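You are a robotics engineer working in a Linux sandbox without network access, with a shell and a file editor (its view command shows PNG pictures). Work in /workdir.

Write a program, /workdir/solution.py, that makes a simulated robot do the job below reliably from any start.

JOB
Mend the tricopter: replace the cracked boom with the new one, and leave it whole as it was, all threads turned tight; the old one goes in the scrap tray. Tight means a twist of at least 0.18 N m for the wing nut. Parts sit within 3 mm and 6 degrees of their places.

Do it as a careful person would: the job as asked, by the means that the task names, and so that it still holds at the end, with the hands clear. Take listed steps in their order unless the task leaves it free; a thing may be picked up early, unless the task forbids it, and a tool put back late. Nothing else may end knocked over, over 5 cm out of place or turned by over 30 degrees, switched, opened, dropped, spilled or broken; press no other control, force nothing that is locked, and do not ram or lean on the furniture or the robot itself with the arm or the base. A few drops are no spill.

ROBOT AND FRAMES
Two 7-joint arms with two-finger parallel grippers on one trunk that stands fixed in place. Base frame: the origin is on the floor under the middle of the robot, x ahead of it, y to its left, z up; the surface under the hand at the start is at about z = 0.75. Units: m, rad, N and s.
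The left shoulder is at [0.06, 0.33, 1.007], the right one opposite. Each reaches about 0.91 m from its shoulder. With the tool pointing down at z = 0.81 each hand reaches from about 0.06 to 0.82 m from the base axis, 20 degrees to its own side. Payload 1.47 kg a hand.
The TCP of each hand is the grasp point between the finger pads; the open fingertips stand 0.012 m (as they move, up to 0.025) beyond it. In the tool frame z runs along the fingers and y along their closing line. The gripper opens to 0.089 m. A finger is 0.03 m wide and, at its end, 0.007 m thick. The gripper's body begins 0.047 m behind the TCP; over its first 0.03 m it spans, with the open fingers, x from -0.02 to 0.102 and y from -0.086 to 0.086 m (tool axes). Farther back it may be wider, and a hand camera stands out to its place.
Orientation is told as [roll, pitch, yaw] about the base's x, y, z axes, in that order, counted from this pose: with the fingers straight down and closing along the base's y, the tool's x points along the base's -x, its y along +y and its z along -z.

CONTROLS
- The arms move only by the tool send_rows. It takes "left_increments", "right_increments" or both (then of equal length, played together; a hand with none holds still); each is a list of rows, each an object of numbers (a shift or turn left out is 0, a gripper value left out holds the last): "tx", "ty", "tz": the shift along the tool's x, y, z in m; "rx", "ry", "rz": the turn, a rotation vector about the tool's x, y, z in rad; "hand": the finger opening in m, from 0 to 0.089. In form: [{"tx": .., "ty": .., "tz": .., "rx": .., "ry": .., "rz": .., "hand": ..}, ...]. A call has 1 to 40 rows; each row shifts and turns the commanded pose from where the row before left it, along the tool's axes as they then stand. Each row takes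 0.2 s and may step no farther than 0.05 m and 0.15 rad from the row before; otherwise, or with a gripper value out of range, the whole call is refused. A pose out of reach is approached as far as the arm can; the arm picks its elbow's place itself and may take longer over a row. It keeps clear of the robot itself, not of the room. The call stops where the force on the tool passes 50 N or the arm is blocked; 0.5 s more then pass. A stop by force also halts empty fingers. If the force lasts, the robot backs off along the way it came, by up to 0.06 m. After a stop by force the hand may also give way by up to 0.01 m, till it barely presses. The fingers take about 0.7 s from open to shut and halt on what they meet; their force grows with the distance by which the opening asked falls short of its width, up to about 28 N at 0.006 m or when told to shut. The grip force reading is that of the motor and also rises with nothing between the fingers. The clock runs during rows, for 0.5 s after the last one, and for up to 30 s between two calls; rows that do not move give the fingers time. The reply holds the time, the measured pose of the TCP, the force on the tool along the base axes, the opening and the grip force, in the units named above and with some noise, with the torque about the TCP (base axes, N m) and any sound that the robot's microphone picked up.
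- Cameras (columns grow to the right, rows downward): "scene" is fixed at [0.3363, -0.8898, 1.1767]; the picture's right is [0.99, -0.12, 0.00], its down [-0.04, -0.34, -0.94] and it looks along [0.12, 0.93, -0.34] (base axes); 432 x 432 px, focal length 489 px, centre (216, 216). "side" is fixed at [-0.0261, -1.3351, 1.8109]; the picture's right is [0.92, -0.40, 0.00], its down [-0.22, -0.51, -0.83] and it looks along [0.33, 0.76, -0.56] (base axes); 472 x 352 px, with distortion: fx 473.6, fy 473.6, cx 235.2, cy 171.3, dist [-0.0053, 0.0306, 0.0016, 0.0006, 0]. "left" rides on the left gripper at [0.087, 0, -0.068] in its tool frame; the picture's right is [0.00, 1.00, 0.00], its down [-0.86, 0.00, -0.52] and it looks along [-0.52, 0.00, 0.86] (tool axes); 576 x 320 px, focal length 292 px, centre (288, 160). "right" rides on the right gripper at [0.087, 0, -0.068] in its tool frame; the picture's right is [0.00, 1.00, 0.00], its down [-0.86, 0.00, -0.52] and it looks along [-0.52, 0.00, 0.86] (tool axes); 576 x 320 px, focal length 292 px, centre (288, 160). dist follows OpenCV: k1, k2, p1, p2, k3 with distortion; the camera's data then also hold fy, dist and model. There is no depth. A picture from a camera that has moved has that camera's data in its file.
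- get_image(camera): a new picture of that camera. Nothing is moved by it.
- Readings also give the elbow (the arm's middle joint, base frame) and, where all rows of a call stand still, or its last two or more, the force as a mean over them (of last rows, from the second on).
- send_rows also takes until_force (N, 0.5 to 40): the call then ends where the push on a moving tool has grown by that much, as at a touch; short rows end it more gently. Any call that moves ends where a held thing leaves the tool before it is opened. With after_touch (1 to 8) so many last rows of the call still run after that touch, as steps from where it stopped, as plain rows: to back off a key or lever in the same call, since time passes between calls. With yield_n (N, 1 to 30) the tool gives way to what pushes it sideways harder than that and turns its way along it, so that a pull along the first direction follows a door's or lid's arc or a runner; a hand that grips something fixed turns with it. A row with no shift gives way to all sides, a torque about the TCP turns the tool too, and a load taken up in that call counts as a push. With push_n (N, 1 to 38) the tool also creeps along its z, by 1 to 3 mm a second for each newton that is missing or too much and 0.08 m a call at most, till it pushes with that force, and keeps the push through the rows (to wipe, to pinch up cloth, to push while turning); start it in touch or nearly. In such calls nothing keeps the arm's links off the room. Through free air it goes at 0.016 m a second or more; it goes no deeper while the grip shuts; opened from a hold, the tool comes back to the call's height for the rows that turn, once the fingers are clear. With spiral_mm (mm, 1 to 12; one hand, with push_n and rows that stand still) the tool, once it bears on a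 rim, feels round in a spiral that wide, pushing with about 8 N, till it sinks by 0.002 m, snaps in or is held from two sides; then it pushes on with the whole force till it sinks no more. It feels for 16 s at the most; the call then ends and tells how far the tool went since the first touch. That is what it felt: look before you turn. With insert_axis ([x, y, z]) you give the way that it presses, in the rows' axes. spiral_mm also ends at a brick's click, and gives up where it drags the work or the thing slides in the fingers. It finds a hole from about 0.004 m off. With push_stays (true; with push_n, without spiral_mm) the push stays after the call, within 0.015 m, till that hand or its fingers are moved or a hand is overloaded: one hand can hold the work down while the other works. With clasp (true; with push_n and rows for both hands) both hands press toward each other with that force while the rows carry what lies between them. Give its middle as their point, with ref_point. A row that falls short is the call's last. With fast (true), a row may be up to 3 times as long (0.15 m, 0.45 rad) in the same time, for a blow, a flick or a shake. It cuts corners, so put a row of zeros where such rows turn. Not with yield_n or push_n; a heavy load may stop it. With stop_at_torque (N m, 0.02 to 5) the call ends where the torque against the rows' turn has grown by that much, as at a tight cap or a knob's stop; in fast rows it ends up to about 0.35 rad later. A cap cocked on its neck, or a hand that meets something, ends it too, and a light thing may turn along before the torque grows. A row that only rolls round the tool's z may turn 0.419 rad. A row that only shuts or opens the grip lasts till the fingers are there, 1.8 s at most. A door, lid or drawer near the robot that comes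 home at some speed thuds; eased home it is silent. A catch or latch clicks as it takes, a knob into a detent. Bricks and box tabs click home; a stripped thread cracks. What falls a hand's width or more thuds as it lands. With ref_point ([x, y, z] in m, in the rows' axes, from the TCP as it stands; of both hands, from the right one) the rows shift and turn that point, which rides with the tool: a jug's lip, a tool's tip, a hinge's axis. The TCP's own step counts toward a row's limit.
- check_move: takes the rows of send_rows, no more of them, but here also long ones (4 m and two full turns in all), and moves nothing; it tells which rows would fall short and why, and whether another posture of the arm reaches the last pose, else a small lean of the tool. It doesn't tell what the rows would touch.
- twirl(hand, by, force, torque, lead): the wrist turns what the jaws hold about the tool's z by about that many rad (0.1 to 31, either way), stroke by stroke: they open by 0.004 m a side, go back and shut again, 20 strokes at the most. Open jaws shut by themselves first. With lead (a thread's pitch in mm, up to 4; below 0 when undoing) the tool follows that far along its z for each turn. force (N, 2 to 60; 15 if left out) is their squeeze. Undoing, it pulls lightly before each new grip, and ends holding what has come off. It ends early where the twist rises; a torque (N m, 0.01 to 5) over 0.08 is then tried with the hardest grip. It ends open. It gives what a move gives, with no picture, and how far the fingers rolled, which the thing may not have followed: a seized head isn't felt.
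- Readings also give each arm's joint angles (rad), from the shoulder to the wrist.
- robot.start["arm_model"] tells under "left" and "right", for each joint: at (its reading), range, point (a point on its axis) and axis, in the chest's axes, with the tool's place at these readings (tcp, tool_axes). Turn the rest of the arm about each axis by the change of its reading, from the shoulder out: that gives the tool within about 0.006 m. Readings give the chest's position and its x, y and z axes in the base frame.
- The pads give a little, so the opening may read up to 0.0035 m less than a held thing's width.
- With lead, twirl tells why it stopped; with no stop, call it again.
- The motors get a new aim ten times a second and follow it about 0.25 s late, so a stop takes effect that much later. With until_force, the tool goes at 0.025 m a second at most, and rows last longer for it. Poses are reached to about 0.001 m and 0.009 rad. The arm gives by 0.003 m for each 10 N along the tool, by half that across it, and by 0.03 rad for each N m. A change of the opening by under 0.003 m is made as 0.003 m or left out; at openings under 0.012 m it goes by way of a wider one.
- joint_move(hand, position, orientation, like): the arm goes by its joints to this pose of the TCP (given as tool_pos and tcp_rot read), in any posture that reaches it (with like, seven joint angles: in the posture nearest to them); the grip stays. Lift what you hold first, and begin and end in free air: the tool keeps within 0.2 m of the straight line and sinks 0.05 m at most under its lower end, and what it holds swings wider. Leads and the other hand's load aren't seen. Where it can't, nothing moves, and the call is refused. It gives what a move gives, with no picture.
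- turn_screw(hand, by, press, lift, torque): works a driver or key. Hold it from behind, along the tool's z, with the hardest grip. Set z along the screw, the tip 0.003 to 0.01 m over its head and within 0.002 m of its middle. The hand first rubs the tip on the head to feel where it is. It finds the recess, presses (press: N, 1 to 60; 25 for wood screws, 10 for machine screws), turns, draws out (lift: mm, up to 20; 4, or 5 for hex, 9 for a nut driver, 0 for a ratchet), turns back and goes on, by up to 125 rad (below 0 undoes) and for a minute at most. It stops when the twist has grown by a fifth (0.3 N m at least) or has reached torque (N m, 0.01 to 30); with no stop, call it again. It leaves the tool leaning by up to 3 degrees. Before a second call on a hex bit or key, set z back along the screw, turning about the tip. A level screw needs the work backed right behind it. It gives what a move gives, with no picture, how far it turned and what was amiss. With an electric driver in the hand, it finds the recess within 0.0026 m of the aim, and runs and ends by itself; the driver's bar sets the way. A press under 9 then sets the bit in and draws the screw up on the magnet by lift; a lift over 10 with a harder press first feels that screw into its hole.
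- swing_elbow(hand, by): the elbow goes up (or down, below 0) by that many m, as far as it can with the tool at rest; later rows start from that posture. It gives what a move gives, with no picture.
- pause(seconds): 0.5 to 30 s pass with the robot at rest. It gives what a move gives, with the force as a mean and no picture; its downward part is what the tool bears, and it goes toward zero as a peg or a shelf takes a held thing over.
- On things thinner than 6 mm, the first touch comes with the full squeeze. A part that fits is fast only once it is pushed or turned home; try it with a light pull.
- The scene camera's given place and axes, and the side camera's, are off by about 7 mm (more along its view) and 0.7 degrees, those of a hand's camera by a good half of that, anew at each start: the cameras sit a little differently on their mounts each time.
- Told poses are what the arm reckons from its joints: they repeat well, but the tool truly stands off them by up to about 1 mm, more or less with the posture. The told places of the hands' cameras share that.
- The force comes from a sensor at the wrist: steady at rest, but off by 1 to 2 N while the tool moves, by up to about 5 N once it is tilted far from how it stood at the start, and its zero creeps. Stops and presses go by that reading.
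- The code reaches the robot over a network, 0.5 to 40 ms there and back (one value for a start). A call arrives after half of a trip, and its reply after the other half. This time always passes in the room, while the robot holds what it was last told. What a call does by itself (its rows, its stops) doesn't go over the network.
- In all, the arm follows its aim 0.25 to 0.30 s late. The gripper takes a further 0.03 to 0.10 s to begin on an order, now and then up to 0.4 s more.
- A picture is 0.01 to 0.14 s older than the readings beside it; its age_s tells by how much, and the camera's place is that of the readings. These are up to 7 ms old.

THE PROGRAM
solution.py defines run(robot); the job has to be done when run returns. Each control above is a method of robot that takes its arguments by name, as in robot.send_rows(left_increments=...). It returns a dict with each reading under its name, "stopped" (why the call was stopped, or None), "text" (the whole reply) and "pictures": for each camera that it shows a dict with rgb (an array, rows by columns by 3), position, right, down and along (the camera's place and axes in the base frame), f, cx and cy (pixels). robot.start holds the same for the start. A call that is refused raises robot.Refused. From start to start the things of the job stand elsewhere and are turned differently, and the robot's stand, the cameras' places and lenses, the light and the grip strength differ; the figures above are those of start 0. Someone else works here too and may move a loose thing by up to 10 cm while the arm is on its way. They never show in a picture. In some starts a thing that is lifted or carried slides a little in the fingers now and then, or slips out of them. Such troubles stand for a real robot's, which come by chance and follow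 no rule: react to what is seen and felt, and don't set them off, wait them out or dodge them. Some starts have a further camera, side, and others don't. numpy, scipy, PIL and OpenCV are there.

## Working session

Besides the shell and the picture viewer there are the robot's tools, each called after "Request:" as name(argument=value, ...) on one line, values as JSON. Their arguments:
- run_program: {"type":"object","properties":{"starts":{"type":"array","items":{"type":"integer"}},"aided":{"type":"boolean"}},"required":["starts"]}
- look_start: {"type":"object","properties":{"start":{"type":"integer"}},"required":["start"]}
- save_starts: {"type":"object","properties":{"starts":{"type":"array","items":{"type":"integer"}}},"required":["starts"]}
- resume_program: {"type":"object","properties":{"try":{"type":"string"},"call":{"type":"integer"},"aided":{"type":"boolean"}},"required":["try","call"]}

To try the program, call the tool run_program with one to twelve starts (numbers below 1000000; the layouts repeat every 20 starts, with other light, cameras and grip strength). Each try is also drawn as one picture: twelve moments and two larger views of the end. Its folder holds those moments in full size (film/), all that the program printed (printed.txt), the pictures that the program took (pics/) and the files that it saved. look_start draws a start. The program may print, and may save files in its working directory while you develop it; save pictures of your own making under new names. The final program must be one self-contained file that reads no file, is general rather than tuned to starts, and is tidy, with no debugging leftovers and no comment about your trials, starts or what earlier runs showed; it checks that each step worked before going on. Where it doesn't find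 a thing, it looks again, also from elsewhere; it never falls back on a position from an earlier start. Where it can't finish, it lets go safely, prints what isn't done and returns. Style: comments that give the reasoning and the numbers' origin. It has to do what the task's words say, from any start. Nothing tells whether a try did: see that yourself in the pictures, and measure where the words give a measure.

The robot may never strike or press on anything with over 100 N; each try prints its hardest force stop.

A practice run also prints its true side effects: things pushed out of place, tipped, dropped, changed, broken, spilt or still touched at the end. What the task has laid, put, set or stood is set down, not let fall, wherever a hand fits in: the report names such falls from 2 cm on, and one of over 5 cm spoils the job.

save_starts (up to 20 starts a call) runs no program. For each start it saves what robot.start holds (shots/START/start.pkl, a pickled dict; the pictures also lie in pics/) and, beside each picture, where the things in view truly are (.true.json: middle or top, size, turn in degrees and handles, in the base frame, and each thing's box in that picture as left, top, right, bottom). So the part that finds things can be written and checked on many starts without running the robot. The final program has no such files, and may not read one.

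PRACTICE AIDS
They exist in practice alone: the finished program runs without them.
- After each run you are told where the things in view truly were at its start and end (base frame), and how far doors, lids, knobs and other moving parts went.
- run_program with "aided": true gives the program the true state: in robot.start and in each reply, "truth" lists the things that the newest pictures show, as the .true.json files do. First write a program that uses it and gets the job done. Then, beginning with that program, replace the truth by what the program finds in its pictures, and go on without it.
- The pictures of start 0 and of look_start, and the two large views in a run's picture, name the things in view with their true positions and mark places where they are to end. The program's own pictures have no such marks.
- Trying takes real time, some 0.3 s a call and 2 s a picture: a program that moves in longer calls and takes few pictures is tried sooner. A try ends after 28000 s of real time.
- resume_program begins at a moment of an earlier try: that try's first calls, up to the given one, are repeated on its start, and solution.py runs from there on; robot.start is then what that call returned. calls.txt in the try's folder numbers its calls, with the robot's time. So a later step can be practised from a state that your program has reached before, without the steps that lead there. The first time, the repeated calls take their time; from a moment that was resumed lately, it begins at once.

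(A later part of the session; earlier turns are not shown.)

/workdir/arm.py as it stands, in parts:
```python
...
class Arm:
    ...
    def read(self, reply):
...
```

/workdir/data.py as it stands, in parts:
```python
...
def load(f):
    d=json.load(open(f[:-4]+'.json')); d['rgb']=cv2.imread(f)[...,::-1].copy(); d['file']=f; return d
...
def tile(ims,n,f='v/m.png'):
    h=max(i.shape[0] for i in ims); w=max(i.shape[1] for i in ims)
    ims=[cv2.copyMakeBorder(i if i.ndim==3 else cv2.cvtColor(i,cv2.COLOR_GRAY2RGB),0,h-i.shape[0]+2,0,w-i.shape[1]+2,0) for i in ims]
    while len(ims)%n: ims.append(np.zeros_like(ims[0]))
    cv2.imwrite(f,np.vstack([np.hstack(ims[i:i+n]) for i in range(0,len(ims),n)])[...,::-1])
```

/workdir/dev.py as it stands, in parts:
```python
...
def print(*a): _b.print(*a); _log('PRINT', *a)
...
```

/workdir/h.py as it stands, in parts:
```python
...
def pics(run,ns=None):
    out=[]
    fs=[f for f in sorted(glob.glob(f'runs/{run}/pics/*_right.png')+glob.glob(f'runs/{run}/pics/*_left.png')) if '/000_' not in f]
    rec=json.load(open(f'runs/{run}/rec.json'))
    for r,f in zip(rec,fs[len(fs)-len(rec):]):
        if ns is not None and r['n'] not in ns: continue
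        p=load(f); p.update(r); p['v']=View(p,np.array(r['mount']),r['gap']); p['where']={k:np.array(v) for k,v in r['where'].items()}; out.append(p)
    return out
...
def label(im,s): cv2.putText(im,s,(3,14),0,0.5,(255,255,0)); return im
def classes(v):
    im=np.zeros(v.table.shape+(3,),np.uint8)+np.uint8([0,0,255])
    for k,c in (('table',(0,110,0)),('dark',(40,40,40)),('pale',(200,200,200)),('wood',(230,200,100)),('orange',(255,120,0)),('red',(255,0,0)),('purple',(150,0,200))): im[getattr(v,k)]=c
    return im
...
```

```bash
cd /workdir && sed -n 1,340p job.py
```

```text
# ---------------------------------------------------------------- the job

Part = namedtuple('Part', 'grip width opening middle radius')
PARTS = {
    'wing nut': Part(frame((0, 0, 0.037)), 0.004, 0.03, 0.0, 0.02),
    'clamp disc': Part(frame((0, 0, 0.025)), 0.055, 0.075, 0.0, 0.03),
    'old boom': Part(frame((0.051, 0, 0.029)), 0.012, 0.036, 0.058, 0.072),
    'new boom': Part(frame((0.051, 0, 0.029)), 0.012, 0.036, 0.058, 0.072),
}
DISC_Z, NUT_Z, STUD_Z = 0.018, 0.030, 0.038
CARRY = 0.056
HOVER = 0.105
CLEAR_OF_WINGS = 0.045
PITCH = 0.001
TRIES = 5


class Job:
    def __init__(self, robot):
        self.robot = robot
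        self.right, self.left = Arm(robot, 'right'), Arm(robot, 'left')
        self.z = 0.75
        self.bare = np.zeros(GRID.shape[:2], bool)
        self.where = {}
        self.seats = {0, 1, 2}
        self.held = None
        self.give = self.zero = self.slack = None
        self.strokes = 0
        self.disc_yaw = None

    # ---- looking

    def look(self, arm):
        view = arm.look()
        self.bare |= view.plan(morph(view.table, cv2.MORPH_OPEN, 3), self.z) > 0.9
        return view

    def boom_in(self, view, name):
        prior, hub = self.where.get(name), self.where['hub']
        T = fit_boom(view, prior) if prior is not None and upright(prior) else None
        if T is not None:
            return T

        def loose(p):
            sticks = np.vstack([place(seat(hub, k), stick(0, 0.11)) for k in self.seats])
            return np.linalg.norm(sticks[:, :2] - p[:2], axis=1).min() > 0.012 and self.near_a_hand(p)
        for quality, T in find_booms(view, self.z, loose):
            if quality > 0.68 and cracked(view, T) == (name == 'old boom'):
                fitted = fit_boom(view, T) if upright(T) else None
                return T if fitted is None else fitted
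        return None

    def spy(self, view, name):
        prior = self.where.get(name)
        if name == 'hub':
            T = None if prior is None else fit_hub(view, prior)
            T = find_hub(view, self.z, prior) if T is None else T
        elif name == 'tray':
            T = find_tray(view, self.z, prior)
        elif name == 'clamp disc':
            found = find_disc(view, self.z if prior is None else prior[2, 3])
            T = found and found[0]
        elif name == 'wing nut':
            T = find_nut(view, self.z, prior)
        else:
            T = self.boom_in(view, name)
        if T is None or not self.near_a_hand(origin(T)):
            return None
        self.where[name] = T
        return T

    def near_a_hand(self, p):
        return p[0] > 0.2 and abs(p[1]) < 0.65 and min(apart(p, arm.shoulder) for arm in (self.right, self.left)) < 0.8

    def middle(self, name):
        return place(self.where[name], (PARTS[name].middle if name in PARTS else 0, 0, 0))

    def lookouts(self, arm, name):
        if name in self.where:
            p, yaw = self.middle(name), yaw_of(arm.aim)
            for turn in (0, math.pi / 2, math.pi):
                yield at(p - 0.02 * heading(yaw + turn), self.z + 0.2), yaw + turn
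        for wrist in (-2.2, 0.0, 2.2):
            for bearing in ((0.1, 0.65, -0.3) if arm is self.right else (-0.2, -0.7)):
                p = at(arm.shoulder + 0.48 * heading(bearing), self.z + 0.25)
                yield p, arm.yaw_for(p, wrist)

    def search(self, arm, name):
        if self.held is not None:
            self.put_aside(arm)
            self.search(arm, name)
            raise Mishap('the %s had been moved' % name)
        for p, yaw in self.lookouts(arm, name):
            self.travel(arm, frame(arm.in_reach(p), yaw))
            T = self.spy(self.look(arm), name)
            if T is not None:
                return T
        raise Mishap('the %s is nowhere to be seen' % name)

    def sight(self, arm, name):
        T = self.spy(self.look(arm), name)
        return self.search(arm, name) if T is None else T

    def over_hub(self, offset):
        arm = self.right
        for _ in range(4):
            hub = self.where['hub']
            self.travel(arm, offset(hub))
            view = self.look(arm)
            T = fit_hub(view, hub)
            if T is None and self.spy(view, 'hub') is None:
                self.search(arm, 'hub')
            elif T is not None:
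                self.where['hub'] = T
                return view
        raise Mishap('the hub cannot be made out')

    # ---- finding room

    def walls(self):
        _, labels = cv2.connectedComponents((~morph(self.bare, cv2.MORPH_CLOSE, 3)).astype(np.uint8))
        return depth(labels != labels[0, 0])

    def free_spot(self, arms, radius, cost, but=None):
        lookouts = self.lookouts(arms[0], None)
        while True:
            room = depth(morph(self.bare, cv2.MORPH_CLOSE, 3))
            for name in self.where.keys() - {but}:
                extent = {'hub': 0.148, 'tray': 0.112}.get(name) or PARTS[name].radius
                room = np.minimum(room, distances(self.middle(name)) - extent)
            total = cost + 3 * np.clip(0.12 - self.walls(), 0, None) + 3 * np.clip(radius + 0.03 - room, 0, None)
            total[room < radius] = np.inf
            for arm in arms:
                out = distances(arm.shoulder)
                total += 3 * np.clip(out - 0.58, 0, None)
                total[(out < (0.3 if arm is self.right else 0.38)) | (out > 0.68)] = np.inf
            if np.isfinite(total.min()):
                return at(GRID[np.unravel_index(total.argmin(), total.shape)], self.z)
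            lookout = next(lookouts, None)
            if lookout is None or self.held is not None:
                raise Mishap('there is no free place on the table')
            self.travel(arms[0], frame(*lookout))
            self.look(arms[0])

    def travel(self, arm, goal, gap=None, exact=False):
        other = self.left if arm is self.right else self.right
        self.withdraw(other)
        if arm.resting:
            p = arm.in_reach(at(origin(goal), max(goal[2, 3], self.z + HOVER + 0.06)))
            arm.resting = False
            arm.swing(frame(p, arm.yaw_for(p, np.clip(arm.wrist_at(p, yaw_of(goal)), -2.8, 2.8))))
        high = max(arm.aim[2, 3], goal[2, 3])
        if apart(origin(arm.aim), origin(goal)) > 0.02 or turn_between(arm.aim, goal) > 0.2:
            high = max(high, self.z + (HOVER if self.held is None else CARRY + PARTS[self.held].grip[2, 3]))
        if high > arm.aim[2, 3] + 0.002:
            arm.go(raised(arm.aim, min(high, self.z + HOVER + 0.02)) if arm.aim[2, 3] < self.z + HOVER else arm.aim, 0.015)
        step = 0.04 if self.held is None else 0.025
        start, end = origin(arm.aim), origin(goal)
        if turn_between(arm.aim, goal) > 0.6 and high < self.z + 0.18:
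            walls = self.walls()
            if walls[distances(start, end) < CELL].min(initial=1) < 0.1:
                detour = distances(start) + distances(end) + 9 * (walls < 0.11) + 9 * (distances(arm.shoulder) > 0.66)
                via = at(GRID[np.unravel_index(detour.argmin(), detour.shape)], high)
                arm.go(shifted(arm.aim, via - start), step)
                arm.go(shifted(goal, via - end), step)
        if goal[2, 3] < self.z + HOVER - 0.002 and goal[2, 3] < high - 0.002:
            arm.go(raised(goal, min(high, self.z + HOVER)), step, gap)
            arm.go(goal, 0.01, exact=exact, until_force=5)
        else:
            arm.go(goal, step, gap, exact)

    def withdraw(self, arm):
        if not arm.resting:
            if arm.aim[2, 3] < self.z + HOVER + 0.02:
                arm.go(raised(arm.aim, self.z + HOVER + 0.02), 0.02)
            p = at(arm.shoulder + 0.32 * heading(0.2 * arm.sign - 0.3), self.z + 0.3)
            arm.swing(frame(p, arm.yaw_for(p, np.clip(arm.wrist, -2.7, 2.7))))
            arm.resting = True

    # ---- picking up and setting down

    def grip_pose(self, arm, name):
        T = self.where[name]
        if name == 'wing nut':
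            T = frame(origin(T), arm.nearest_yaw(T, math.pi, 0.0))
        elif name == 'clamp disc':
            T = frame(origin(T), self.disc_grip_yaw(arm, T))
        return T @ PARTS[name].grip

    def disc_grip_yaw(self, arm, T):
        if T[2, 3] > self.z + 0.01:
            return arm.nearest_yaw(self.where['hub'], math.pi / 3, 0.0)
        return arm.yaw_for(origin(T), 0.0)

    def fetch(self, arm, name):
        part = PARTS[name]
        if name not in self.where:
            self.search(arm, name)
        for _ in range(6):
            goal = self.grip_pose(arm, name)
            self.travel(arm, raised(goal, self.z + HOVER), part.opening)
            self.sight(arm, name)
            goal = self.grip_pose(arm, name)
            if apart(origin(goal), origin(arm.aim)) > 0.015 or turn_between(goal, arm.aim) > 0.2 or \
                    arm.aim[2, 3] > self.z + HOVER + 0.01:
                continue
            arm.go(shifted(goal, 0.04 * UP), 0.02, exact=True)
            touched = arm.lower(goal[2, 3], 4.0, 0.0)
            T = self.spy(self.look(arm), name)
            goal = self.grip_pose(arm, name)
            if T is None or touched or apart(origin(goal), origin(arm.pose)) > 0.006 or turn_between(goal, arm.pose) > 0.15:
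                arm.go(raised(arm.aim, self.z + HOVER), 0.02)
                continue
            if np.linalg.norm(origin(goal) - origin(arm.pose)) > 0.0008 or turn_between(goal, arm.pose) > 0.02:
                arm.aim = arm.pose
                arm.go(goal)
            arm.grip(part.width)
            self.held = name
            inside = relative(arm.pose, T)
            yaw = yaw_of(inside) if name == 'clamp disc' else yaw_of(inside) - wrap(yaw_of(inside), math.pi)
            return frame((inside[0, 3], 0, inside[2, 3]), yaw)
        raise Mishap('the %s could not be gripped' % name)

    def lift(self, arm):
        arm.go(raised(arm.aim, self.z + CARRY + PARTS[self.held].grip[2, 3]), 0.008)

    def set_down(self, arm, z):
        name = self.held
        arm.lower(z - 0.004, 3.0, 0.014)
        if arm.pose[2, 3] > z + 0.01:
            self.bare &= distances(origin(arm.pose)) > PARTS[name].radius
            raise Mishap('something lies where the %s was to be set down' % name)
        arm.release(PARTS[name].opening)
        self.held = None
        self.where[name] = raised(arm.pose @ np.linalg.inv(PARTS[name].grip), self.z)

    def park(self, arm, p, yaw):
        name = self.held
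        self.travel(arm, frame(at(p, arm.aim[2, 3]), yaw))
        self.set_down(arm, self.z + PARTS[name].grip[2, 3])
        arm.go(raised(arm.aim, self.z + HOVER), 0.02)
        self.sight(arm, name)

    def put_aside(self, arm):
        name = self.held
        self.lift(arm)
        self.park(arm, self.free_spot([arm], PARTS[name].radius + 0.02, distances(origin(arm.aim)), name), yaw_of(arm.aim))

    def parking(self, name):
        hub = self.where['hub']
        cost = distances(origin(hub))
        for other in ('tray', 'new boom'):
            cost = cost + 2 * np.clip(0.12 - distances(place(hub, (0.08, 0, 0)), self.middle(other)), 0, None)
        if self.scrapper(seat(hub)) is None:
            cost = cost + np.clip(0.75 - distances(self.left.shoulder), 0, None)
        return self.free_spot([self.right], PARTS[name].opening / 2 + 0.025, cost, name)

    # ---- the steps

    def survey(self):
        arm = self.right
        views = [View(self.robot.start['pictures'][a.side], a.mount, a.gap) for a in (arm, self.left)]
        for view in views:
            self.bare |= view.plan(morph(view.table, cv2.MORPH_OPEN, 3), self.z) > 0.9
        self.feel_table()
        if self.spy(views[0], 'hub') is None:
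            self.search(arm, 'hub')
        self.calibrate(arm)
        for name in ('tray', 'new boom'):
            if not any(self.spy(view, name) is not None for view in (views[::-1] if name == 'tray' else views)):
                self.search(arm, name)
        if self.scrapper(seat(self.where['hub'])) is self.left:
            self.calibrate(self.left)

    def feel_table(self):
        arm = self.right
        p = self.free_spot([arm], 0.05, distances(origin(arm.pose)))
        self.travel(arm, frame(at(p, self.z + HOVER), arm.yaw_for(p, -2.2)), 0.0)
        if not arm.lower(self.z - 0.02, 4.0, 0.0):
            raise Mishap('the table is not where it should be')
        arm.go(arm.by(0.004 * UP))
        if not arm.lower(arm.aim[2, 3] - 0.008, 3.0):
            raise Mishap('the table is not where it should be')
        self.z = arm.pose[2, 3] - fingertip(arm.gap)
        arm.go(raised(arm.aim, self.z + HOVER), 0.03, gap=CLEAR_OF_WINGS)

    def calibrate(self, arm):
        seen = []
        for wrist, height in ((-2.2, 0.15), (-2.2, HOVER), (-0.7, HOVER), (0.8, HOVER), (2.2, HOVER), (2.2, 0.15)):
            p = arm.in_reach(at(origin(self.where['hub']), self.z + height))
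            self.travel(arm, frame(p, arm.yaw_for(p, wrist)), CLEAR_OF_WINGS)
            view = self.look(arm)
            found = find_disc(view, self.z + DISC_Z)
            if found:
                seen.append((view, *found))
            if not found or apart(origin(found[0]), origin(self.where['hub'])) > 0.02:
                self.sight(arm, 'hub')
        seen = [s for s in seen if apart(origin(s[1]), origin(seen[-1][1])) < 0.02]
        if len(seen) < 4:
            raise Mishap('the clamp disc was not seen well enough to check the camera')
        first = seen[0][1]

        def misses(x):
            out = [x[:6] / (0.012, 0.012, 0.02, 0.025, 0.025, 0.025)]
            for view, T, dots, uv in seen:
                view.remount(x[:6])
                sixths = yaw_of(T) - yaw_of(first) - wrap(yaw_of(T) - yaw_of(first), math.pi / 3)
                out.append((view.pixels(place(nudged(first, x[6:] + (0, 0, sixths)), dots)) - uv).ravel())
            return np.concatenate(out)
        x = solve(misses, np.zeros(9))
        if np.median(np.abs(misses(x))) > 0.8:
            raise Mishap('the views of the clamp disc do not agree')
        arm.mount = x[:6]
        disc = self.where['clamp disc'] = nudged(first, x[6:])
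        self.where['hub'] = shifted(self.where['hub'], at(origin(disc) - origin(self.where['hub']), 0))
        self.disc_yaw = yaw_of(disc) - yaw_of(self.where['hub'])

    def on_stud(self, height, wrist=None, yaw=None):
        def offset(hub):
            p = origin(hub) + height * UP
            return frame(p, self.right.yaw_for(p, wrist) if yaw is None else yaw)
        return offset

    def pinch_nut(self, wrist):
        arm = self.right
        view = self.over_hub(self.on_stud(HOVER, wrist))
        hub = self.where['hub']
        quality, nut = fit_nut(view, greyness(view), standing_nuts(origin(hub) + NUT_Z * UP))
        if quality < 0.45 or apart(origin(nut), origin(hub)) > 0.005:
            return None
        self.over_hub(self.on_stud(HOVER, yaw=arm.nearest_yaw(nut, math.pi, wrist)))
        base = frame(origin(self.where['hub']) + NUT_Z * UP, yaw_of(arm.aim)) @ PARTS['wing nut'].grip
        arm.go(base, 0.005, CLEAR_OF_WINGS, exact=True, until_force=5)
        self.zero, self.slack = arm.rest(), arm.twist
        arm.grip(0.004)
        return arm.aim

    def bear(self, base, force):
```

```bash
cd /workdir && sed -n 340,670p job.py; cat h.py; cat reg.py; cat lg.sh; cat ed.py
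```

```text
    def bear(self, base, force):
        arm = self.right
        if self.give is None:
            self.give = -0.0002 * heading(arm.bearing(origin(base))) - 0.00055 * UP
        for _ in range(5):
            arm.play(arm.line(shifted(arm.aim, origin(base) + force * self.give - origin(arm.aim)), 0.005) + [{}] * 3)
            miss = arm.force - self.zero - force * UP
            self.give = np.clip(self.give + miss * (0.0002, 0.0002, 0.0004) / force, (-0.0004, -0.0004, -0.0008), 0.0004)
            if np.abs(miss).max() < 2:
                break

    def hold_at(self, p):
        arm = self.right
        return arm.line(shifted(arm.aim, p - origin(arm.aim)), 0.007)

    def regrip(self, base, back, rise, look):
        arm = self.right
        arm.width = None
        p = origin(base) + rise * UP
        arm.play(self.hold_at(origin(base)) + [{'hand': CLEAR_OF_WINGS}] + self.hold_at(p) + arm.spin(back))
        hub = fit_hub(arm.look(), self.where['hub']) if look else None
        if hub is not None:
            self.where['hub'] = hub
            p = at(origin(hub), p[2])
        if hub is not None or np.linalg.norm(origin(arm.pose) - p) > 0.0015:
            arm.aim = arm.pose
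            arm.go(frame(p, yaw_of(arm.pose)))
        self.slack = arm.twist
        arm.grip(0.004)
        return arm.aim

    def nut_holds(self, base, lift=0.003):
        arm = self.right
        arm.play(self.hold_at(origin(base)) + arm.line(arm.by(lift * UP), 0.001) + [{}] * 4)
        return arm.force[2] - self.zero[2] < -1.3

    def unscrew(self):
        arm = self.right
        base = self.pinch_nut(1.2)
        if base is None:
            return False
        self.bear(base, 15)
        turn = arm.wrist + math.pi / 2
        for stroke in range(24):
            press = 15 if stroke < 9 else 6
            rows = self.hold_at(origin(base) + press * self.give)
            if stroke == 0:
                rows += arm.spin(0.5, 0.1)
            if arm.play(rows + arm.spin(turn - 0.5 * (stroke == 0))):
                raise Mishap('the wing nut does not turn')
            if stroke >= 9 and not self.nut_holds(base) and not self.nut_holds(base, 0.007):
                self.strokes = stroke + 1
                return True
            base = self.regrip(base, -math.pi, PITCH * turn / (2 * math.pi) * (stroke < 13), stroke % 3 == 0)
            turn = math.pi
        raise Mishap('the wing nut does not come off')

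    def take_nut_off(self):
        arm = self.right
        p = self.parking('wing nut')
        if self.unscrew():
            self.held = 'wing nut'
            self.lift(arm)
            self.park(arm, p, arm.yaw_for(p, 0.0))
        else:
            self.sight(arm, 'wing nut')

    def take_disc_off(self):
        arm = self.right
        view = self.over_hub(self.on_stud(HOVER, 0.0))
        found = find_disc(view, self.z + DISC_Z)
        if found and apart(origin(found[0]), origin(self.where['hub'])) < 0.005:
            self.where['clamp disc'] = found[0]
            p = self.parking('clamp disc')
            self.fetch(arm, 'clamp disc')
            self.lift(arm)
            self.park(arm, p, arm.yaw_for(p, 0.0))
        else:
            self.where['clamp disc'] = raised(self.where['clamp disc'], self.z)
            self.sight(arm, 'clamp disc')

    def tray_goal(self, arm):
        tray = self.where['tray']
        spots = place(tray, box((-0.012, 0, 0.012), (-0.01, 0, 0.01), (0,)))
        reach = arm.reach(self.z + CARRY + 0.03) - 0.008
        p = min(spots, key=lambda p: apart(p, origin(tray)) + 9 * max(0, apart(p, arm.shoulder) + 0.007 - reach))
        yaw = arm.nearest_yaw(tray, math.pi, 0.0)
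        p = p - 0.007 * heading(yaw)
        return frame(at(p, self.z + CARRY + 0.029), yaw) if apart(p, arm.shoulder) < reach else None

    def in_tray(self, view):
        tray = self.where['tray']
        inside = np.vstack([np.linspace((-0.09, y, 0.02), (0.09, y, 0.02), 90) for y in np.arange(-0.044, 0.045, 0.002)])
        return view.share(view.wood, place(tray, inside)) > 0.012

    def scrapper(self, boom):
        """The arm that reaches both the boom and the tray, if there is one."""
        grip = boom @ PARTS['old boom'].grip
        for arm in (self.right, self.left):
            if self.tray_goal(arm) is not None and apart(origin(grip), arm.shoulder) < 0.69 and \
                    (arm is self.right or abs(arm.wrist_at(origin(grip), yaw_of(grip))) < 2.8):
                return arm
        return None

    def pass_on(self, name, giver):
        arms = (self.right, self.left)
        p = self.free_spot(arms, 0.075, distances(self.middle(name)) + distances(self.middle('tray')), name)
        yaw = min(np.arange(0, 6.28, 0.1), key=lambda yaw: max(abs(arm.wrist_at(p, yaw)) for arm in arms))
        self.fetch(giver, name)
        self.lift(giver)
        self.park(giver, p, yaw)

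    def scrap_old_boom(self):
        name = 'old boom'
        self.where.setdefault(name, seat(self.where['hub']))
        self.seats.discard(0)
        if self.scrapper(self.where[name]) is None:
            self.pass_on(name, min((self.right, self.left), key=lambda arm: self.tray_goal(arm) is not None))
        arm = self.scrapper(self.where[name])
        if arm is None:
            raise Mishap('the tray is out of reach')
        self.fetch(arm, name)
        self.lift(arm)
        for _ in range(4):
            goal = self.tray_goal(arm)
            if goal is None:
                raise Mishap('the tray is out of reach')
            self.travel(arm, goal)
            self.sight(arm, 'tray')
            goal = self.tray_goal(arm)
            if goal is not None and apart(origin(goal), origin(arm.aim)) < 0.015 and turn_between(goal, arm.aim) < 0.15:
                break
        self.travel(arm, goal)
        self.set_down(arm, self.z + 0.004 + 0.029)
        arm.go(raised(arm.aim, self.z + HOVER + 0.02), 0.02)
        view = self.look(arm)
        if self.spy(view, 'tray') is None or not self.in_tray(view):
            raise Mishap('the old boom is not in the tray')
        del self.where[name]

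    def rivet_misses(self):
        rays = [[], [], []]
        for turn in (0.9, -0.9):
            view = self.over_hub(lambda hub: hub @ frame((0, 0, HOVER), turn))
            for k in range(3):
                T = seat(self.where['hub'], k)
                uv = find_rivet(view, T, 0.008)
                if uv is not None:
                    way = view.onto(uv, self.z) - view.eye
                    across = np.eye(3) - np.outer(way, way) / (way @ way)
                    rays[k].append((across, across @ (view.eye - place(T, RIVET))))
        return [np.linalg.solve(pair[0][0] + pair[1][0], pair[0][1] + pair[1][1]) if len(pair) == 2 else None
                for pair in rays]

    def fit_new_boom(self):
        arm, name = self.right, 'new boom'
        to_hand = np.linalg.inv(self.fetch(arm, name))
        self.lift(arm)
        self.over_hub(lambda hub: seat(hub) @ frame((-0.012, 0, CARRY)) @ to_hand)
        goal = seat(self.where['hub']) @ to_hand
        arm.go(shifted(goal, CARRY * UP))
        arm.go(shifted(goal, 0.02 * UP), 0.006, exact=True, until_force=5)
        for _ in range(4):
            arm.lower(goal[2, 3] - 0.005, 6.0, 0.02)
            grip = arm.pose
            arm.release(PARTS[name].opening)
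            self.held = None
            self.where[name] = seat(self.where['hub'])
            miss = self.rivet_misses()[0]
            if miss is None or not -0.002 < miss[2] < 0.009:
                break
            if miss[2] < 0.0025 and math.hypot(*miss[:2]) < 0.0022:
                del self.where[name]
                self.seats.add(0)
                return
            self.travel(arm, grip, exact=True)
            arm.grip(PARTS[name].width)
            self.held = name
            arm.go(arm.by(0.005 * UP), 0.002)
            arm.go(shifted(raised(grip, arm.aim[2, 3]), -at(miss, 0)), exact=True)
        raise Mishap('the new boom is not in its seat')

    def put_disc_back(self):
        arm, name = self.right, 'clamp disc'
        inside = self.fetch(arm, name)
        self.lift(arm)

        def over_stud(height):
            def offset(hub):
                wanted = frame(origin(hub), yaw_of(hub) + self.disc_yaw - yaw_of(inside))
                yaw = arm.nearest_yaw(wanted, math.pi / 3, 0.0) + yaw_of(inside)
                return frame(origin(hub) + height * UP, yaw) @ np.linalg.inv(inside)
            return offset
        self.over_hub(over_stud(CARRY))
        goal = over_stud(DISC_Z)(self.where['hub'])
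        for hop in np.vstack([np.zeros(3), ring(0.001, 0, 6), ring(0.002, 0, 12)]):
            arm.go(shifted(goal, hop + (STUD_Z - DISC_Z + 0.005) * UP), 0.005, exact=True)
            arm.lower(goal[2, 3] - 0.004, 3.0, 0.03)
            if arm.pose[2, 3] < goal[2, 3] + 0.005:
                break
            if arm.pose[2, 3] < goal[2, 3] + 0.012:
                raise Mishap('the clamp disc stands high')
            arm.go(arm.by(0.005 * UP))
        else:
            raise Mishap('the clamp disc does not go over the stud')
        arm.release(PARTS[name].opening)
        self.held = None
        self.where[name] = raised(self.where['hub'], self.z + DISC_Z)
        view = self.over_hub(lambda hub: raised(arm.aim, self.z + HOVER))
        if self.spy(view, name) is None or apart(self.middle(name), self.middle('hub')) > 0.002:
            raise Mishap('the clamp disc does not lie flat on the booms')

    def start_nut(self):
        arm, name = self.right, 'wing nut'
        inside = self.fetch(arm, name)
        self.lift(arm)
        self.over_hub(self.on_stud(CARRY + 0.037, -math.pi / 2))
        yaw = yaw_of(arm.aim)
        top = frame(origin(self.where['hub']) + STUD_Z * UP, yaw) @ frame(-origin(inside))
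        for hop in np.vstack([np.zeros(3), ring(0.001, 0, 6)]):
            arm.go(shifted(top, hop + 0.006 * UP), 0.005, exact=True)
            self.zero = arm.rest()
            if not arm.lower(top[2, 3] - 0.008, 3.0, 0.02):
                break
            base = frame(origin(arm.pose), yaw)
            arm.play(self.hold_at(origin(base) + 4 * self.give) + arm.spin(-math.pi, 0.3))
            if self.nut_holds(base):
                self.held = None
                del self.where[name]
                return base
            arm.go(arm.by(0.005 * UP))
            arm.play(arm.spin(math.pi))
        raise Mishap('the wing nut does not take the thread')

    def screw_nut_on(self):
        arm = self.right
        if 'wing nut' in self.where:
            base = self.regrip(self.start_nut(), math.pi, -PITCH / 2, True)
        else:
            base = self.pinch_nut(-math.pi / 2)
            if base is None:
                raise Mishap('the wing nut is not on the stud')
        lowest = self.z + NUT_Z + 0.037
        for stroke in range(24):
            if stroke < self.strokes - 4:
                if arm.play(self.hold_at(origin(base) + 12 * self.give) + arm.spin(arm.wrist - math.pi / 2), stop_at_torque=0.22):
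                    self.strokes = 0
                    continue
            elif self.tighten(base):
                return
            rise = -PITCH / 2 if base[2, 3] > lowest + 0.0003 else 0
            base = self.regrip(base, math.pi, rise, stroke % 3 == 2)
        raise Mishap('the wing nut does not come tight')

    def tighten(self, base):
        arm = self.right
        self.bear(base, 20)
        for _ in range(40):
            twist = arm.twist - self.slack
            if twist > 0.29:
                arm.play(arm.spin(0.06) + self.hold_at(origin(base)))
                arm.release(CLEAR_OF_WINGS)
                return True
            if arm.wrist > (1.5 if twist < 0.07 else 2.7):
                return False
            if arm.play(arm.spin(-np.clip((0.31 - twist) / 1.1, 0.05, 0.27), 0.14)):
                raise Mishap('the wing nut is jammed')
        return False

    def inspect(self):
        self.over_hub(self.on_stud(HOVER + 0.03, 0.0))

    def recover(self):
        for arm in (self.right, self.left):
            arm.read(self.robot.pause(seconds=0.5))
            arm.aim = arm.pose
            if arm.width is not None and self.held is not None:
                self.put_aside(arm)
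            elif arm.pose[2, 3] < self.z + HOVER + 0.03:
                if self.held is not None:
                    self.where[self.held] = raised(arm.pose @ np.linalg.inv(PARTS[self.held].grip), self.z)
                    self.held = None
                arm.release(max(arm.gap + 0.012, 0.03))
                arm.go(raised(arm.aim, self.z + HOVER + 0.03), 0.02)

    def persist(self, step):
        for _ in range(TRIES):
            try:
                step()
                return True
            except (Mishap, self.robot.Refused) as mishap:
                print('Trying again:', mishap)
            try:
                self.recover()
            except (Mishap, self.robot.Refused) as mishap:
                print('While clearing the hands:', mishap)
        return False


def distances(a, b=None):
    offset = GRID - at(a, 0)
    if b is not None:
        way = at(b - a, 0)
        offset = offset - np.clip(offset @ way / max(way @ way, 1e-9), 0, 1)[..., None] * way
    return np.linalg.norm(offset, axis=2)


def run(robot):
    job = Job(robot)
    steps = [('find the parts', job.survey),
             ('take the wing nut off', job.take_nut_off),
             ('take the clamp disc off', job.take_disc_off),
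             ('lay the cracked boom in the scrap tray', job.scrap_old_boom),
             ('fit the new boom', job.fit_new_boom),
             ('put the clamp disc back', job.put_disc_back),
             ('screw the wing nut tight', job.screw_nut_on),
             ('check the tricopter', job.inspect)]
    for i, (_, step) in enumerate(steps):
        if not job.persist(step):
            print('Not done: ' + '; '.join(what for what, _ in steps[i:]))
            break
    else:
        print('The tricopter is mended.')
    for arm in (job.left, job.right):
        job.persist(lambda: job.withdraw(arm))
import json,glob,os,sys,time,pickle,numpy as np,cv2
from data import load,tile
exec(open('see.py').read()+open('arm.py').read()+open('job.py').read())
np.set_printoptions(suppress=True,linewidth=200,precision=4)
def pics(run,ns=None):
    out=[]
    fs=[f for f in sorted(glob.glob(f'runs/{run}/pics/*_right.png')+glob.glob(f'runs/{run}/pics/*_left.png')) if '/000_' not in f]
    rec=json.load(open(f'runs/{run}/rec.json'))
    for r,f in zip(rec,fs[len(fs)-len(rec):]):
        if ns is not None and r['n'] not in ns: continue
        p=load(f); p.update(r); p['v']=View(p,np.array(r['mount']),r['gap']); p['where']={k:np.array(v) for k,v in r['where'].items()}; out.append(p)
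    return out
def draw(im,v,T,parts,col=(0,255,255)):
    for c in parts:
        uv,h=v.hull(place(T,c)); cv2.polylines(im,[(uv[h]*16).astype(np.int32)],True,col,1,cv2.LINE_AA,4)
def label(im,s): cv2.putText(im,s,(3,14),0,0.5,(255,255,0)); return im
def classes(v):
    im=np.zeros(v.table.shape+(3,),np.uint8)+np.uint8([0,0,255])
    for k,c in (('table',(0,110,0)),('dark',(40,40,40)),('pale',(200,200,200)),('wood',(230,200,100)),('orange',(255,120,0)),('red',(255,0,0)),('purple',(150,0,200))): im[getattr(v,k)]=c
    return im
def tpose(t):
    y=math.radians(t['yaw']); c=np.array(t['centre']); n=t['name']
    if n=='tricopter hub': return frame(at(c+0.02975*heading(y+math.pi/2),0.75),y-math.pi/6)
    if 'boom' in n: return frame(at(c-0.0585*heading(y),0.75),y)
    return frame(at(c,t['foot_top_z'][0]),y)
def truths(p,*names): return [t for t in p['truth'] if t['name'] in names]
def err(T,G,per=2*math.pi): d=G[:3,:3].T@(origin(T)-origin(G))*1000; return np.array([d[0],d[1],math.degrees(wrap(yaw_of(T)-yaw_of(G),per))]).round(1)
def startpics():
    for i in range(20):
        S=pickle.load(open(f'shots/{i}/start.pkl','rb'))
        tr=json.load(open(glob.glob(f'shots/{i}/pics/*scene.true.json')[0])); tr=tr if isinstance(tr,list) else tr['things']
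        for side in('right','left'):
            p=dict(S['pictures'][side]); p.update(v=View(p,np.zeros(6),0.089),truth=tr,n=i,side=side,tag='start'); yield p
def allpics(pat='02[1-9]_*'):
    for d in sorted(glob.glob('runs/'+pat)):
        if os.path.exists(d+'/rec.json'):
            for p in pics(d[5:]): p['run']=d[5:]; yield p
"""Regression over recorded pictures: python3 reg.py what [pattern]"""
import sys,multiprocessing as mp
exec(open('h.py').read())
if os.environ.get('OLD'): exec(open(os.environ['OLD']).read())
what=sys.argv[1]; pat=sys.argv[2] if len(sys.argv)>2 else '02[1-9]_*'
def jit(T,n,s=0.002,a=0.03):
    r=np.random.default_rng(n); return nudged(T,r.normal(size=3)*(s,s,a))
def one(run):
    out=[]
    for p in pics(run):
        v=p['v']; key=(run,p['n'])
        for t in p['truth']:
            if t.get('tilt',9)>3: continue
            T=tpose(t); d=np.linalg.norm(v.eye-origin(T)); n=t['name']
            if what=='disc' and n=='clamp disc' and shown(v,T,[DISC])>0.9 and d<0.3 and T[2,3]<0.77:
                f=find_disc(v,T[2,3]); out.append((key,None if f is None else err(f[0],T,math.pi/3)))
            if what=='hub' and n=='tricopter hub' and shown(v,T,[PLATE])>0.7 and d<0.22:
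                f=fit_hub(v,jit(T,p['n'],0.001,0.02)); out.append((key,None if f is None else err(f,T)))
            if what=='nut' and n=='wing nut' and T[2,3]<0.752 and shown(v,T,[NUT])>0.99 and d<0.3:
                for prior in (jit(T,p['n'],0.001),None):
                    f=find_nut(v,0.75,prior); out.append((key+(prior is None,round(d,2)),None if f is None else err(f,T,math.pi)))
            if what=='rivet' and 'boom' in n and t['foot_top_z'][0]<0.752 and d<0.2 and v.share(v.open,place(T,ring(0.008,0.018,8)))>0.99 and not any(x['name']=='clamp disc' and apart(x['centre'],origin(T))<0.04 for x in p['truth']) and ('fetch' in p['tag'] or 'rivet' in p['tag'] or 'park' in p['tag']):
                f=fit_boom(v,jit(T,p['n'])); out.append((key,None if f is None else err(f,T)))
            if what=='boom' and n=='boom' and t['foot_top_z'][0]<0.752 and shown(v,T,BOOM)>0.95 and d<0.5 and 'hub' in p['where'] and apart(origin(T),origin(p['where']['hub']))>0.05:
                f=[x for x in find_booms(v,0.75,lambda q:apart(q,origin(T))<0.13) if x[0]>0.68]; out.append((key+(round(d,2),),None if not f else err(f[0][1],T)*(0.2,0.2,0.2)))
    return out
if __name__=='__main__':
    runs=[d[5:] for d in sorted(glob.glob('runs/'+pat)) if os.path.exists(d+'/rec.json')]
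    with mp.Pool(2) as P: R=sum(P.map(one,runs),[])
    E=np.array([e for _,e in R if e is not None])
    print(what,len(R),'missed',len(R)-len(E),'rms',np.sqrt(np.median(E**2,0)).round(2),'p99',np.percentile(abs(E),99,axis=0).round(1))
    sh=lambda k:' '.join(map(str,k)).replace('_start',':')
    print('missed:',[sh(k) for k,e in R if e is None][:30]); print('bad:',[(sh(k),e.round(1).tolist()) for k,e in R if e is not None and (abs(e)>(2.2,2.2,4 if what!='nut' else 8)).any()][:12])
#!/bin/bash
# lg.sh run [from] [to] : compact log
awk -v a=${2:-0} -v b=${3:-9999} '$1>=a && $1<=b' runs/$1/log.txt | grep -v ' pic ' | sed 's/take_nut_off>//; s/take_disc_off>//; s/scrap_old_boom>//g; s/fit_new_boom>//; s/put_disc_back>//; s/screw_nut_on>//; s/survey>//; s/, /,/g; s/array//; s/np.float64//; s/  */ /g' | cut -c1-${W:-150}
class Ed:
    def __init__(s,f): s.f=f; s.s=open(f).read()
    def rep(s,a,b,n=1):
        assert s.s.count(a)>=1,a
        s.s=s.s.replace(a,b) if n==0 else s.s.replace(a,b,n)
    def cut(s,a,b,new):
        i=s.s.index(a); j=s.s.index(b,i); s.s=s.s[:i]+new+s.s[j:]
    def save(s): open(s.f,'w').write(s.s)
```

```bash
cd /workdir && ls runs | tail -30 && nproc && cat data.py && cat > a1.py <<'E'
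exec(open('h.py').read())
ims=[]
for run,ns in (('022_start24',[29,35,65,88]),('022_start27',[51,138,171,217])):
    for p in pics(run,ns):
        ims+= [label(p['rgb'].copy(),f"{run[-2:]} {p['n']}"),classes(p['v'])]
tile(ims,4)
E
python3 a1.py
```

```text
012_start0
012_start3
013_start1
014_start1
015_start11
015_start13
015_start2
015_start7
016_start11
016_start2
017_start0
018_start0
018_start2
019_start11
019_start2
020_start17
021_start10
021_start2
022_start20
022_start21
022_start23
022_start24
022_start25
022_start26
022_start27
022_start28
022_start29
022_start32
022_start33
022_start34
2
import json,glob,os,numpy as np,cv2,pickle
def load(f):
    d=json.load(open(f[:-4]+'.json')); d['rgb']=cv2.imread(f)[...,::-1].copy(); d['file']=f; return d
def run_pics(run):
    rec=json.load(open(f'runs/{run}/rec.json')); fs=[f for f in sorted(glob.glob(f'runs/{run}/pics/*_right.png')+glob.glob(f'runs/{run}/pics/*_left.png')) if '/000_' not in f]
    out=[]
    for r,f in zip(rec,fs):
        p=load(f); p.update(rec=r); out.append(p)
    return out
def tile(ims,n,f='v/m.png'):
    h=max(i.shape[0] for i in ims); w=max(i.shape[1] for i in ims)
    ims=[cv2.copyMakeBorder(i if i.ndim==3 else cv2.cvtColor(i,cv2.COLOR_GRAY2RGB),0,h-i.shape[0]+2,0,w-i.shape[1]+2,0) for i in ims]
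    while len(ims)%n: ims.append(np.zeros_like(ims[0]))
    cv2.imwrite(f,np.vstack([np.hstack(ims[i:i+n]) for i in range(0,len(ims),n)])[...,::-1])
```

View /workdir/v/m.png

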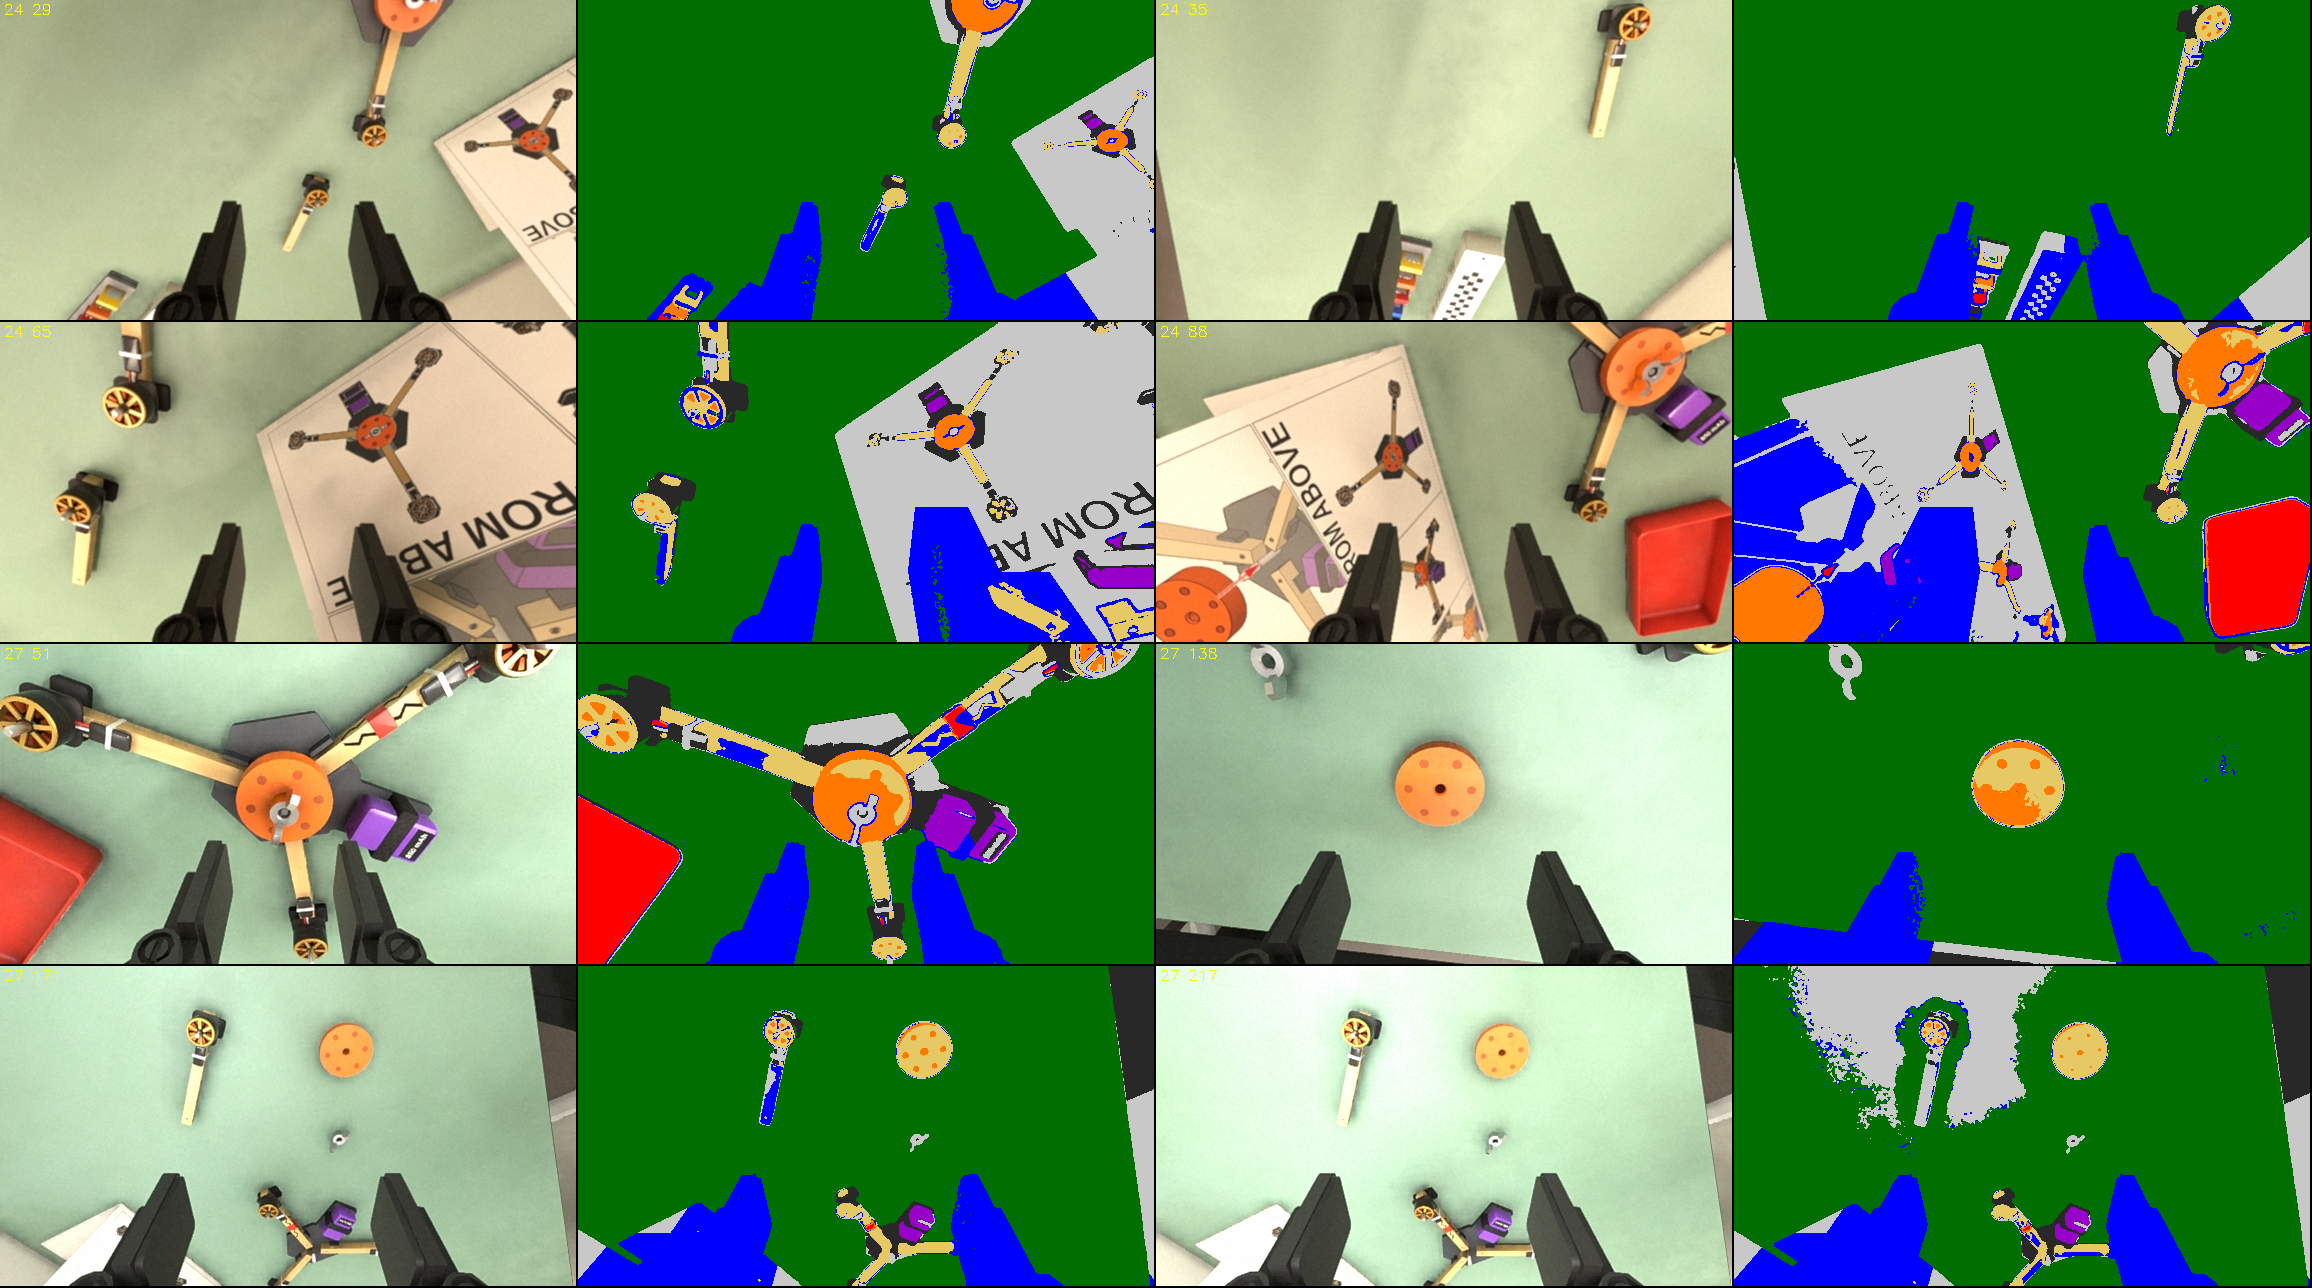

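```bash
cd /workdir && cat > a2.py <<'E'
exec(open('h.py').read())
for run in ('022_start27','022_start24'):
  P=pics(run)
  for i,p in enumerate(P):
    for q in P[:i]:
        if np.abs(np.array(p['pose'])-np.array(q['pose'])).max()<0.004:
            a,b=p['rgb'].astype(float),q['rgb'].astype(float); m=(a.max(2)<240)&(b.max(2)<240)&(b.min(2)>60)
            print(run,q['n'],p['n'],np.percentile((a/np.maximum(b,1))[m][:,1],[10,50,90]).round(3)); break
out=[]
for i in list(range(20))+list(range(100,180)):
    S=pickle.load(open(f'shots/{i}/start.pkl','rb'))
    row=[]
    for side in('right','left'):
        rgb=S['pictures'][side]['rgb'].astype(np.float32); r,g,b=rgb.transpose(2,0,1)
        gr=(g>r)&(g>1.05*b)&(g>50)
        row.append(np.percentile(rgb[gr],97,axis=0) if gr.sum()>100 else np.zeros(3))
    out.append((row[0][1]+row[0][0],i,row[0],row[1]))
for o in sorted(out,key=lambda o:-o[0])[:14]+sorted(out,key=lambda o:o[0])[:4]: print(o[1:])
E
python3 a2.py | cut -c1-150 | awk 'NR<=25 || /array/'
```

```text
022_start27 87 100 [1.076 1.111 1.147]
022_start27 182 183 [1.124 1.15  1.178]
022_start27 13 202 [0.933 0.964 0.994]
022_start27 162 208 [0.858 0.891 0.917]
022_start24 65 66 [0.894 0.911 0.927]
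022_start24 72 73 [1.016 1.035 1.055]
022_start24 76 77 [0.919 0.939 0.958]
022_start24 80 81 [1.071 1.098 1.127]
022_start24 84 85 [1.008 1.029 1.051]
022_start24 90 91 [0.939 0.962 0.984]
(15, array([201., 226., 182.], dtype=float32), array([166., 190., 153.], dtype=float32))
(106, array([205., 221., 177.], dtype=float32), array([181., 205., 167.], dtype=float32))
(124, array([198., 227., 196.], dtype=float32), array([173., 194., 161.], dtype=float32))
(108, array([203., 215., 165.], dtype=float32), array([174., 198., 154.], dtype=float32))
(133, array([201., 217., 173.], dtype=float32), array([207., 231., 187.], dtype=float32))
(144, array([198., 220., 182.], dtype=float32), array([171., 194., 162.], dtype=float32))
(151, array([194., 218., 181.], dtype=float32), array([249., 255., 226.], dtype=float32))
(138, array([191., 217., 176.], dtype=float32), array([188., 217., 174.], dtype=float32))
(175, array([199., 204., 183.], dtype=float32), array([148., 167., 131.], dtype=float32))
(109, array([197., 201., 178.], dtype=float32), array([173., 184., 145.], dtype=float32))
(11, array([187., 210., 167.], dtype=float32), array([196., 222., 180.], dtype=float32))
(121, array([191., 204., 162.], dtype=float32), array([174., 184., 143.], dtype=float32))
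(111, array([182., 204., 167.], dtype=float32), array([159., 182., 148.], dtype=float32))
(127, array([180., 205., 176.], dtype=float32), array([164., 184., 153.], dtype=float32))
(158, array([133., 153., 134.], dtype=float32), array([149., 171., 145.], dtype=float32))
(150, array([138., 152., 122.], dtype=float32), array([152., 166., 130.], dtype=float32))
(119, array([142., 151., 119.], dtype=float32), array([156., 173., 134.], dtype=float32))
(9, array([135., 159., 135.], dtype=float32), array([150., 173., 145.], dtype=float32))
```

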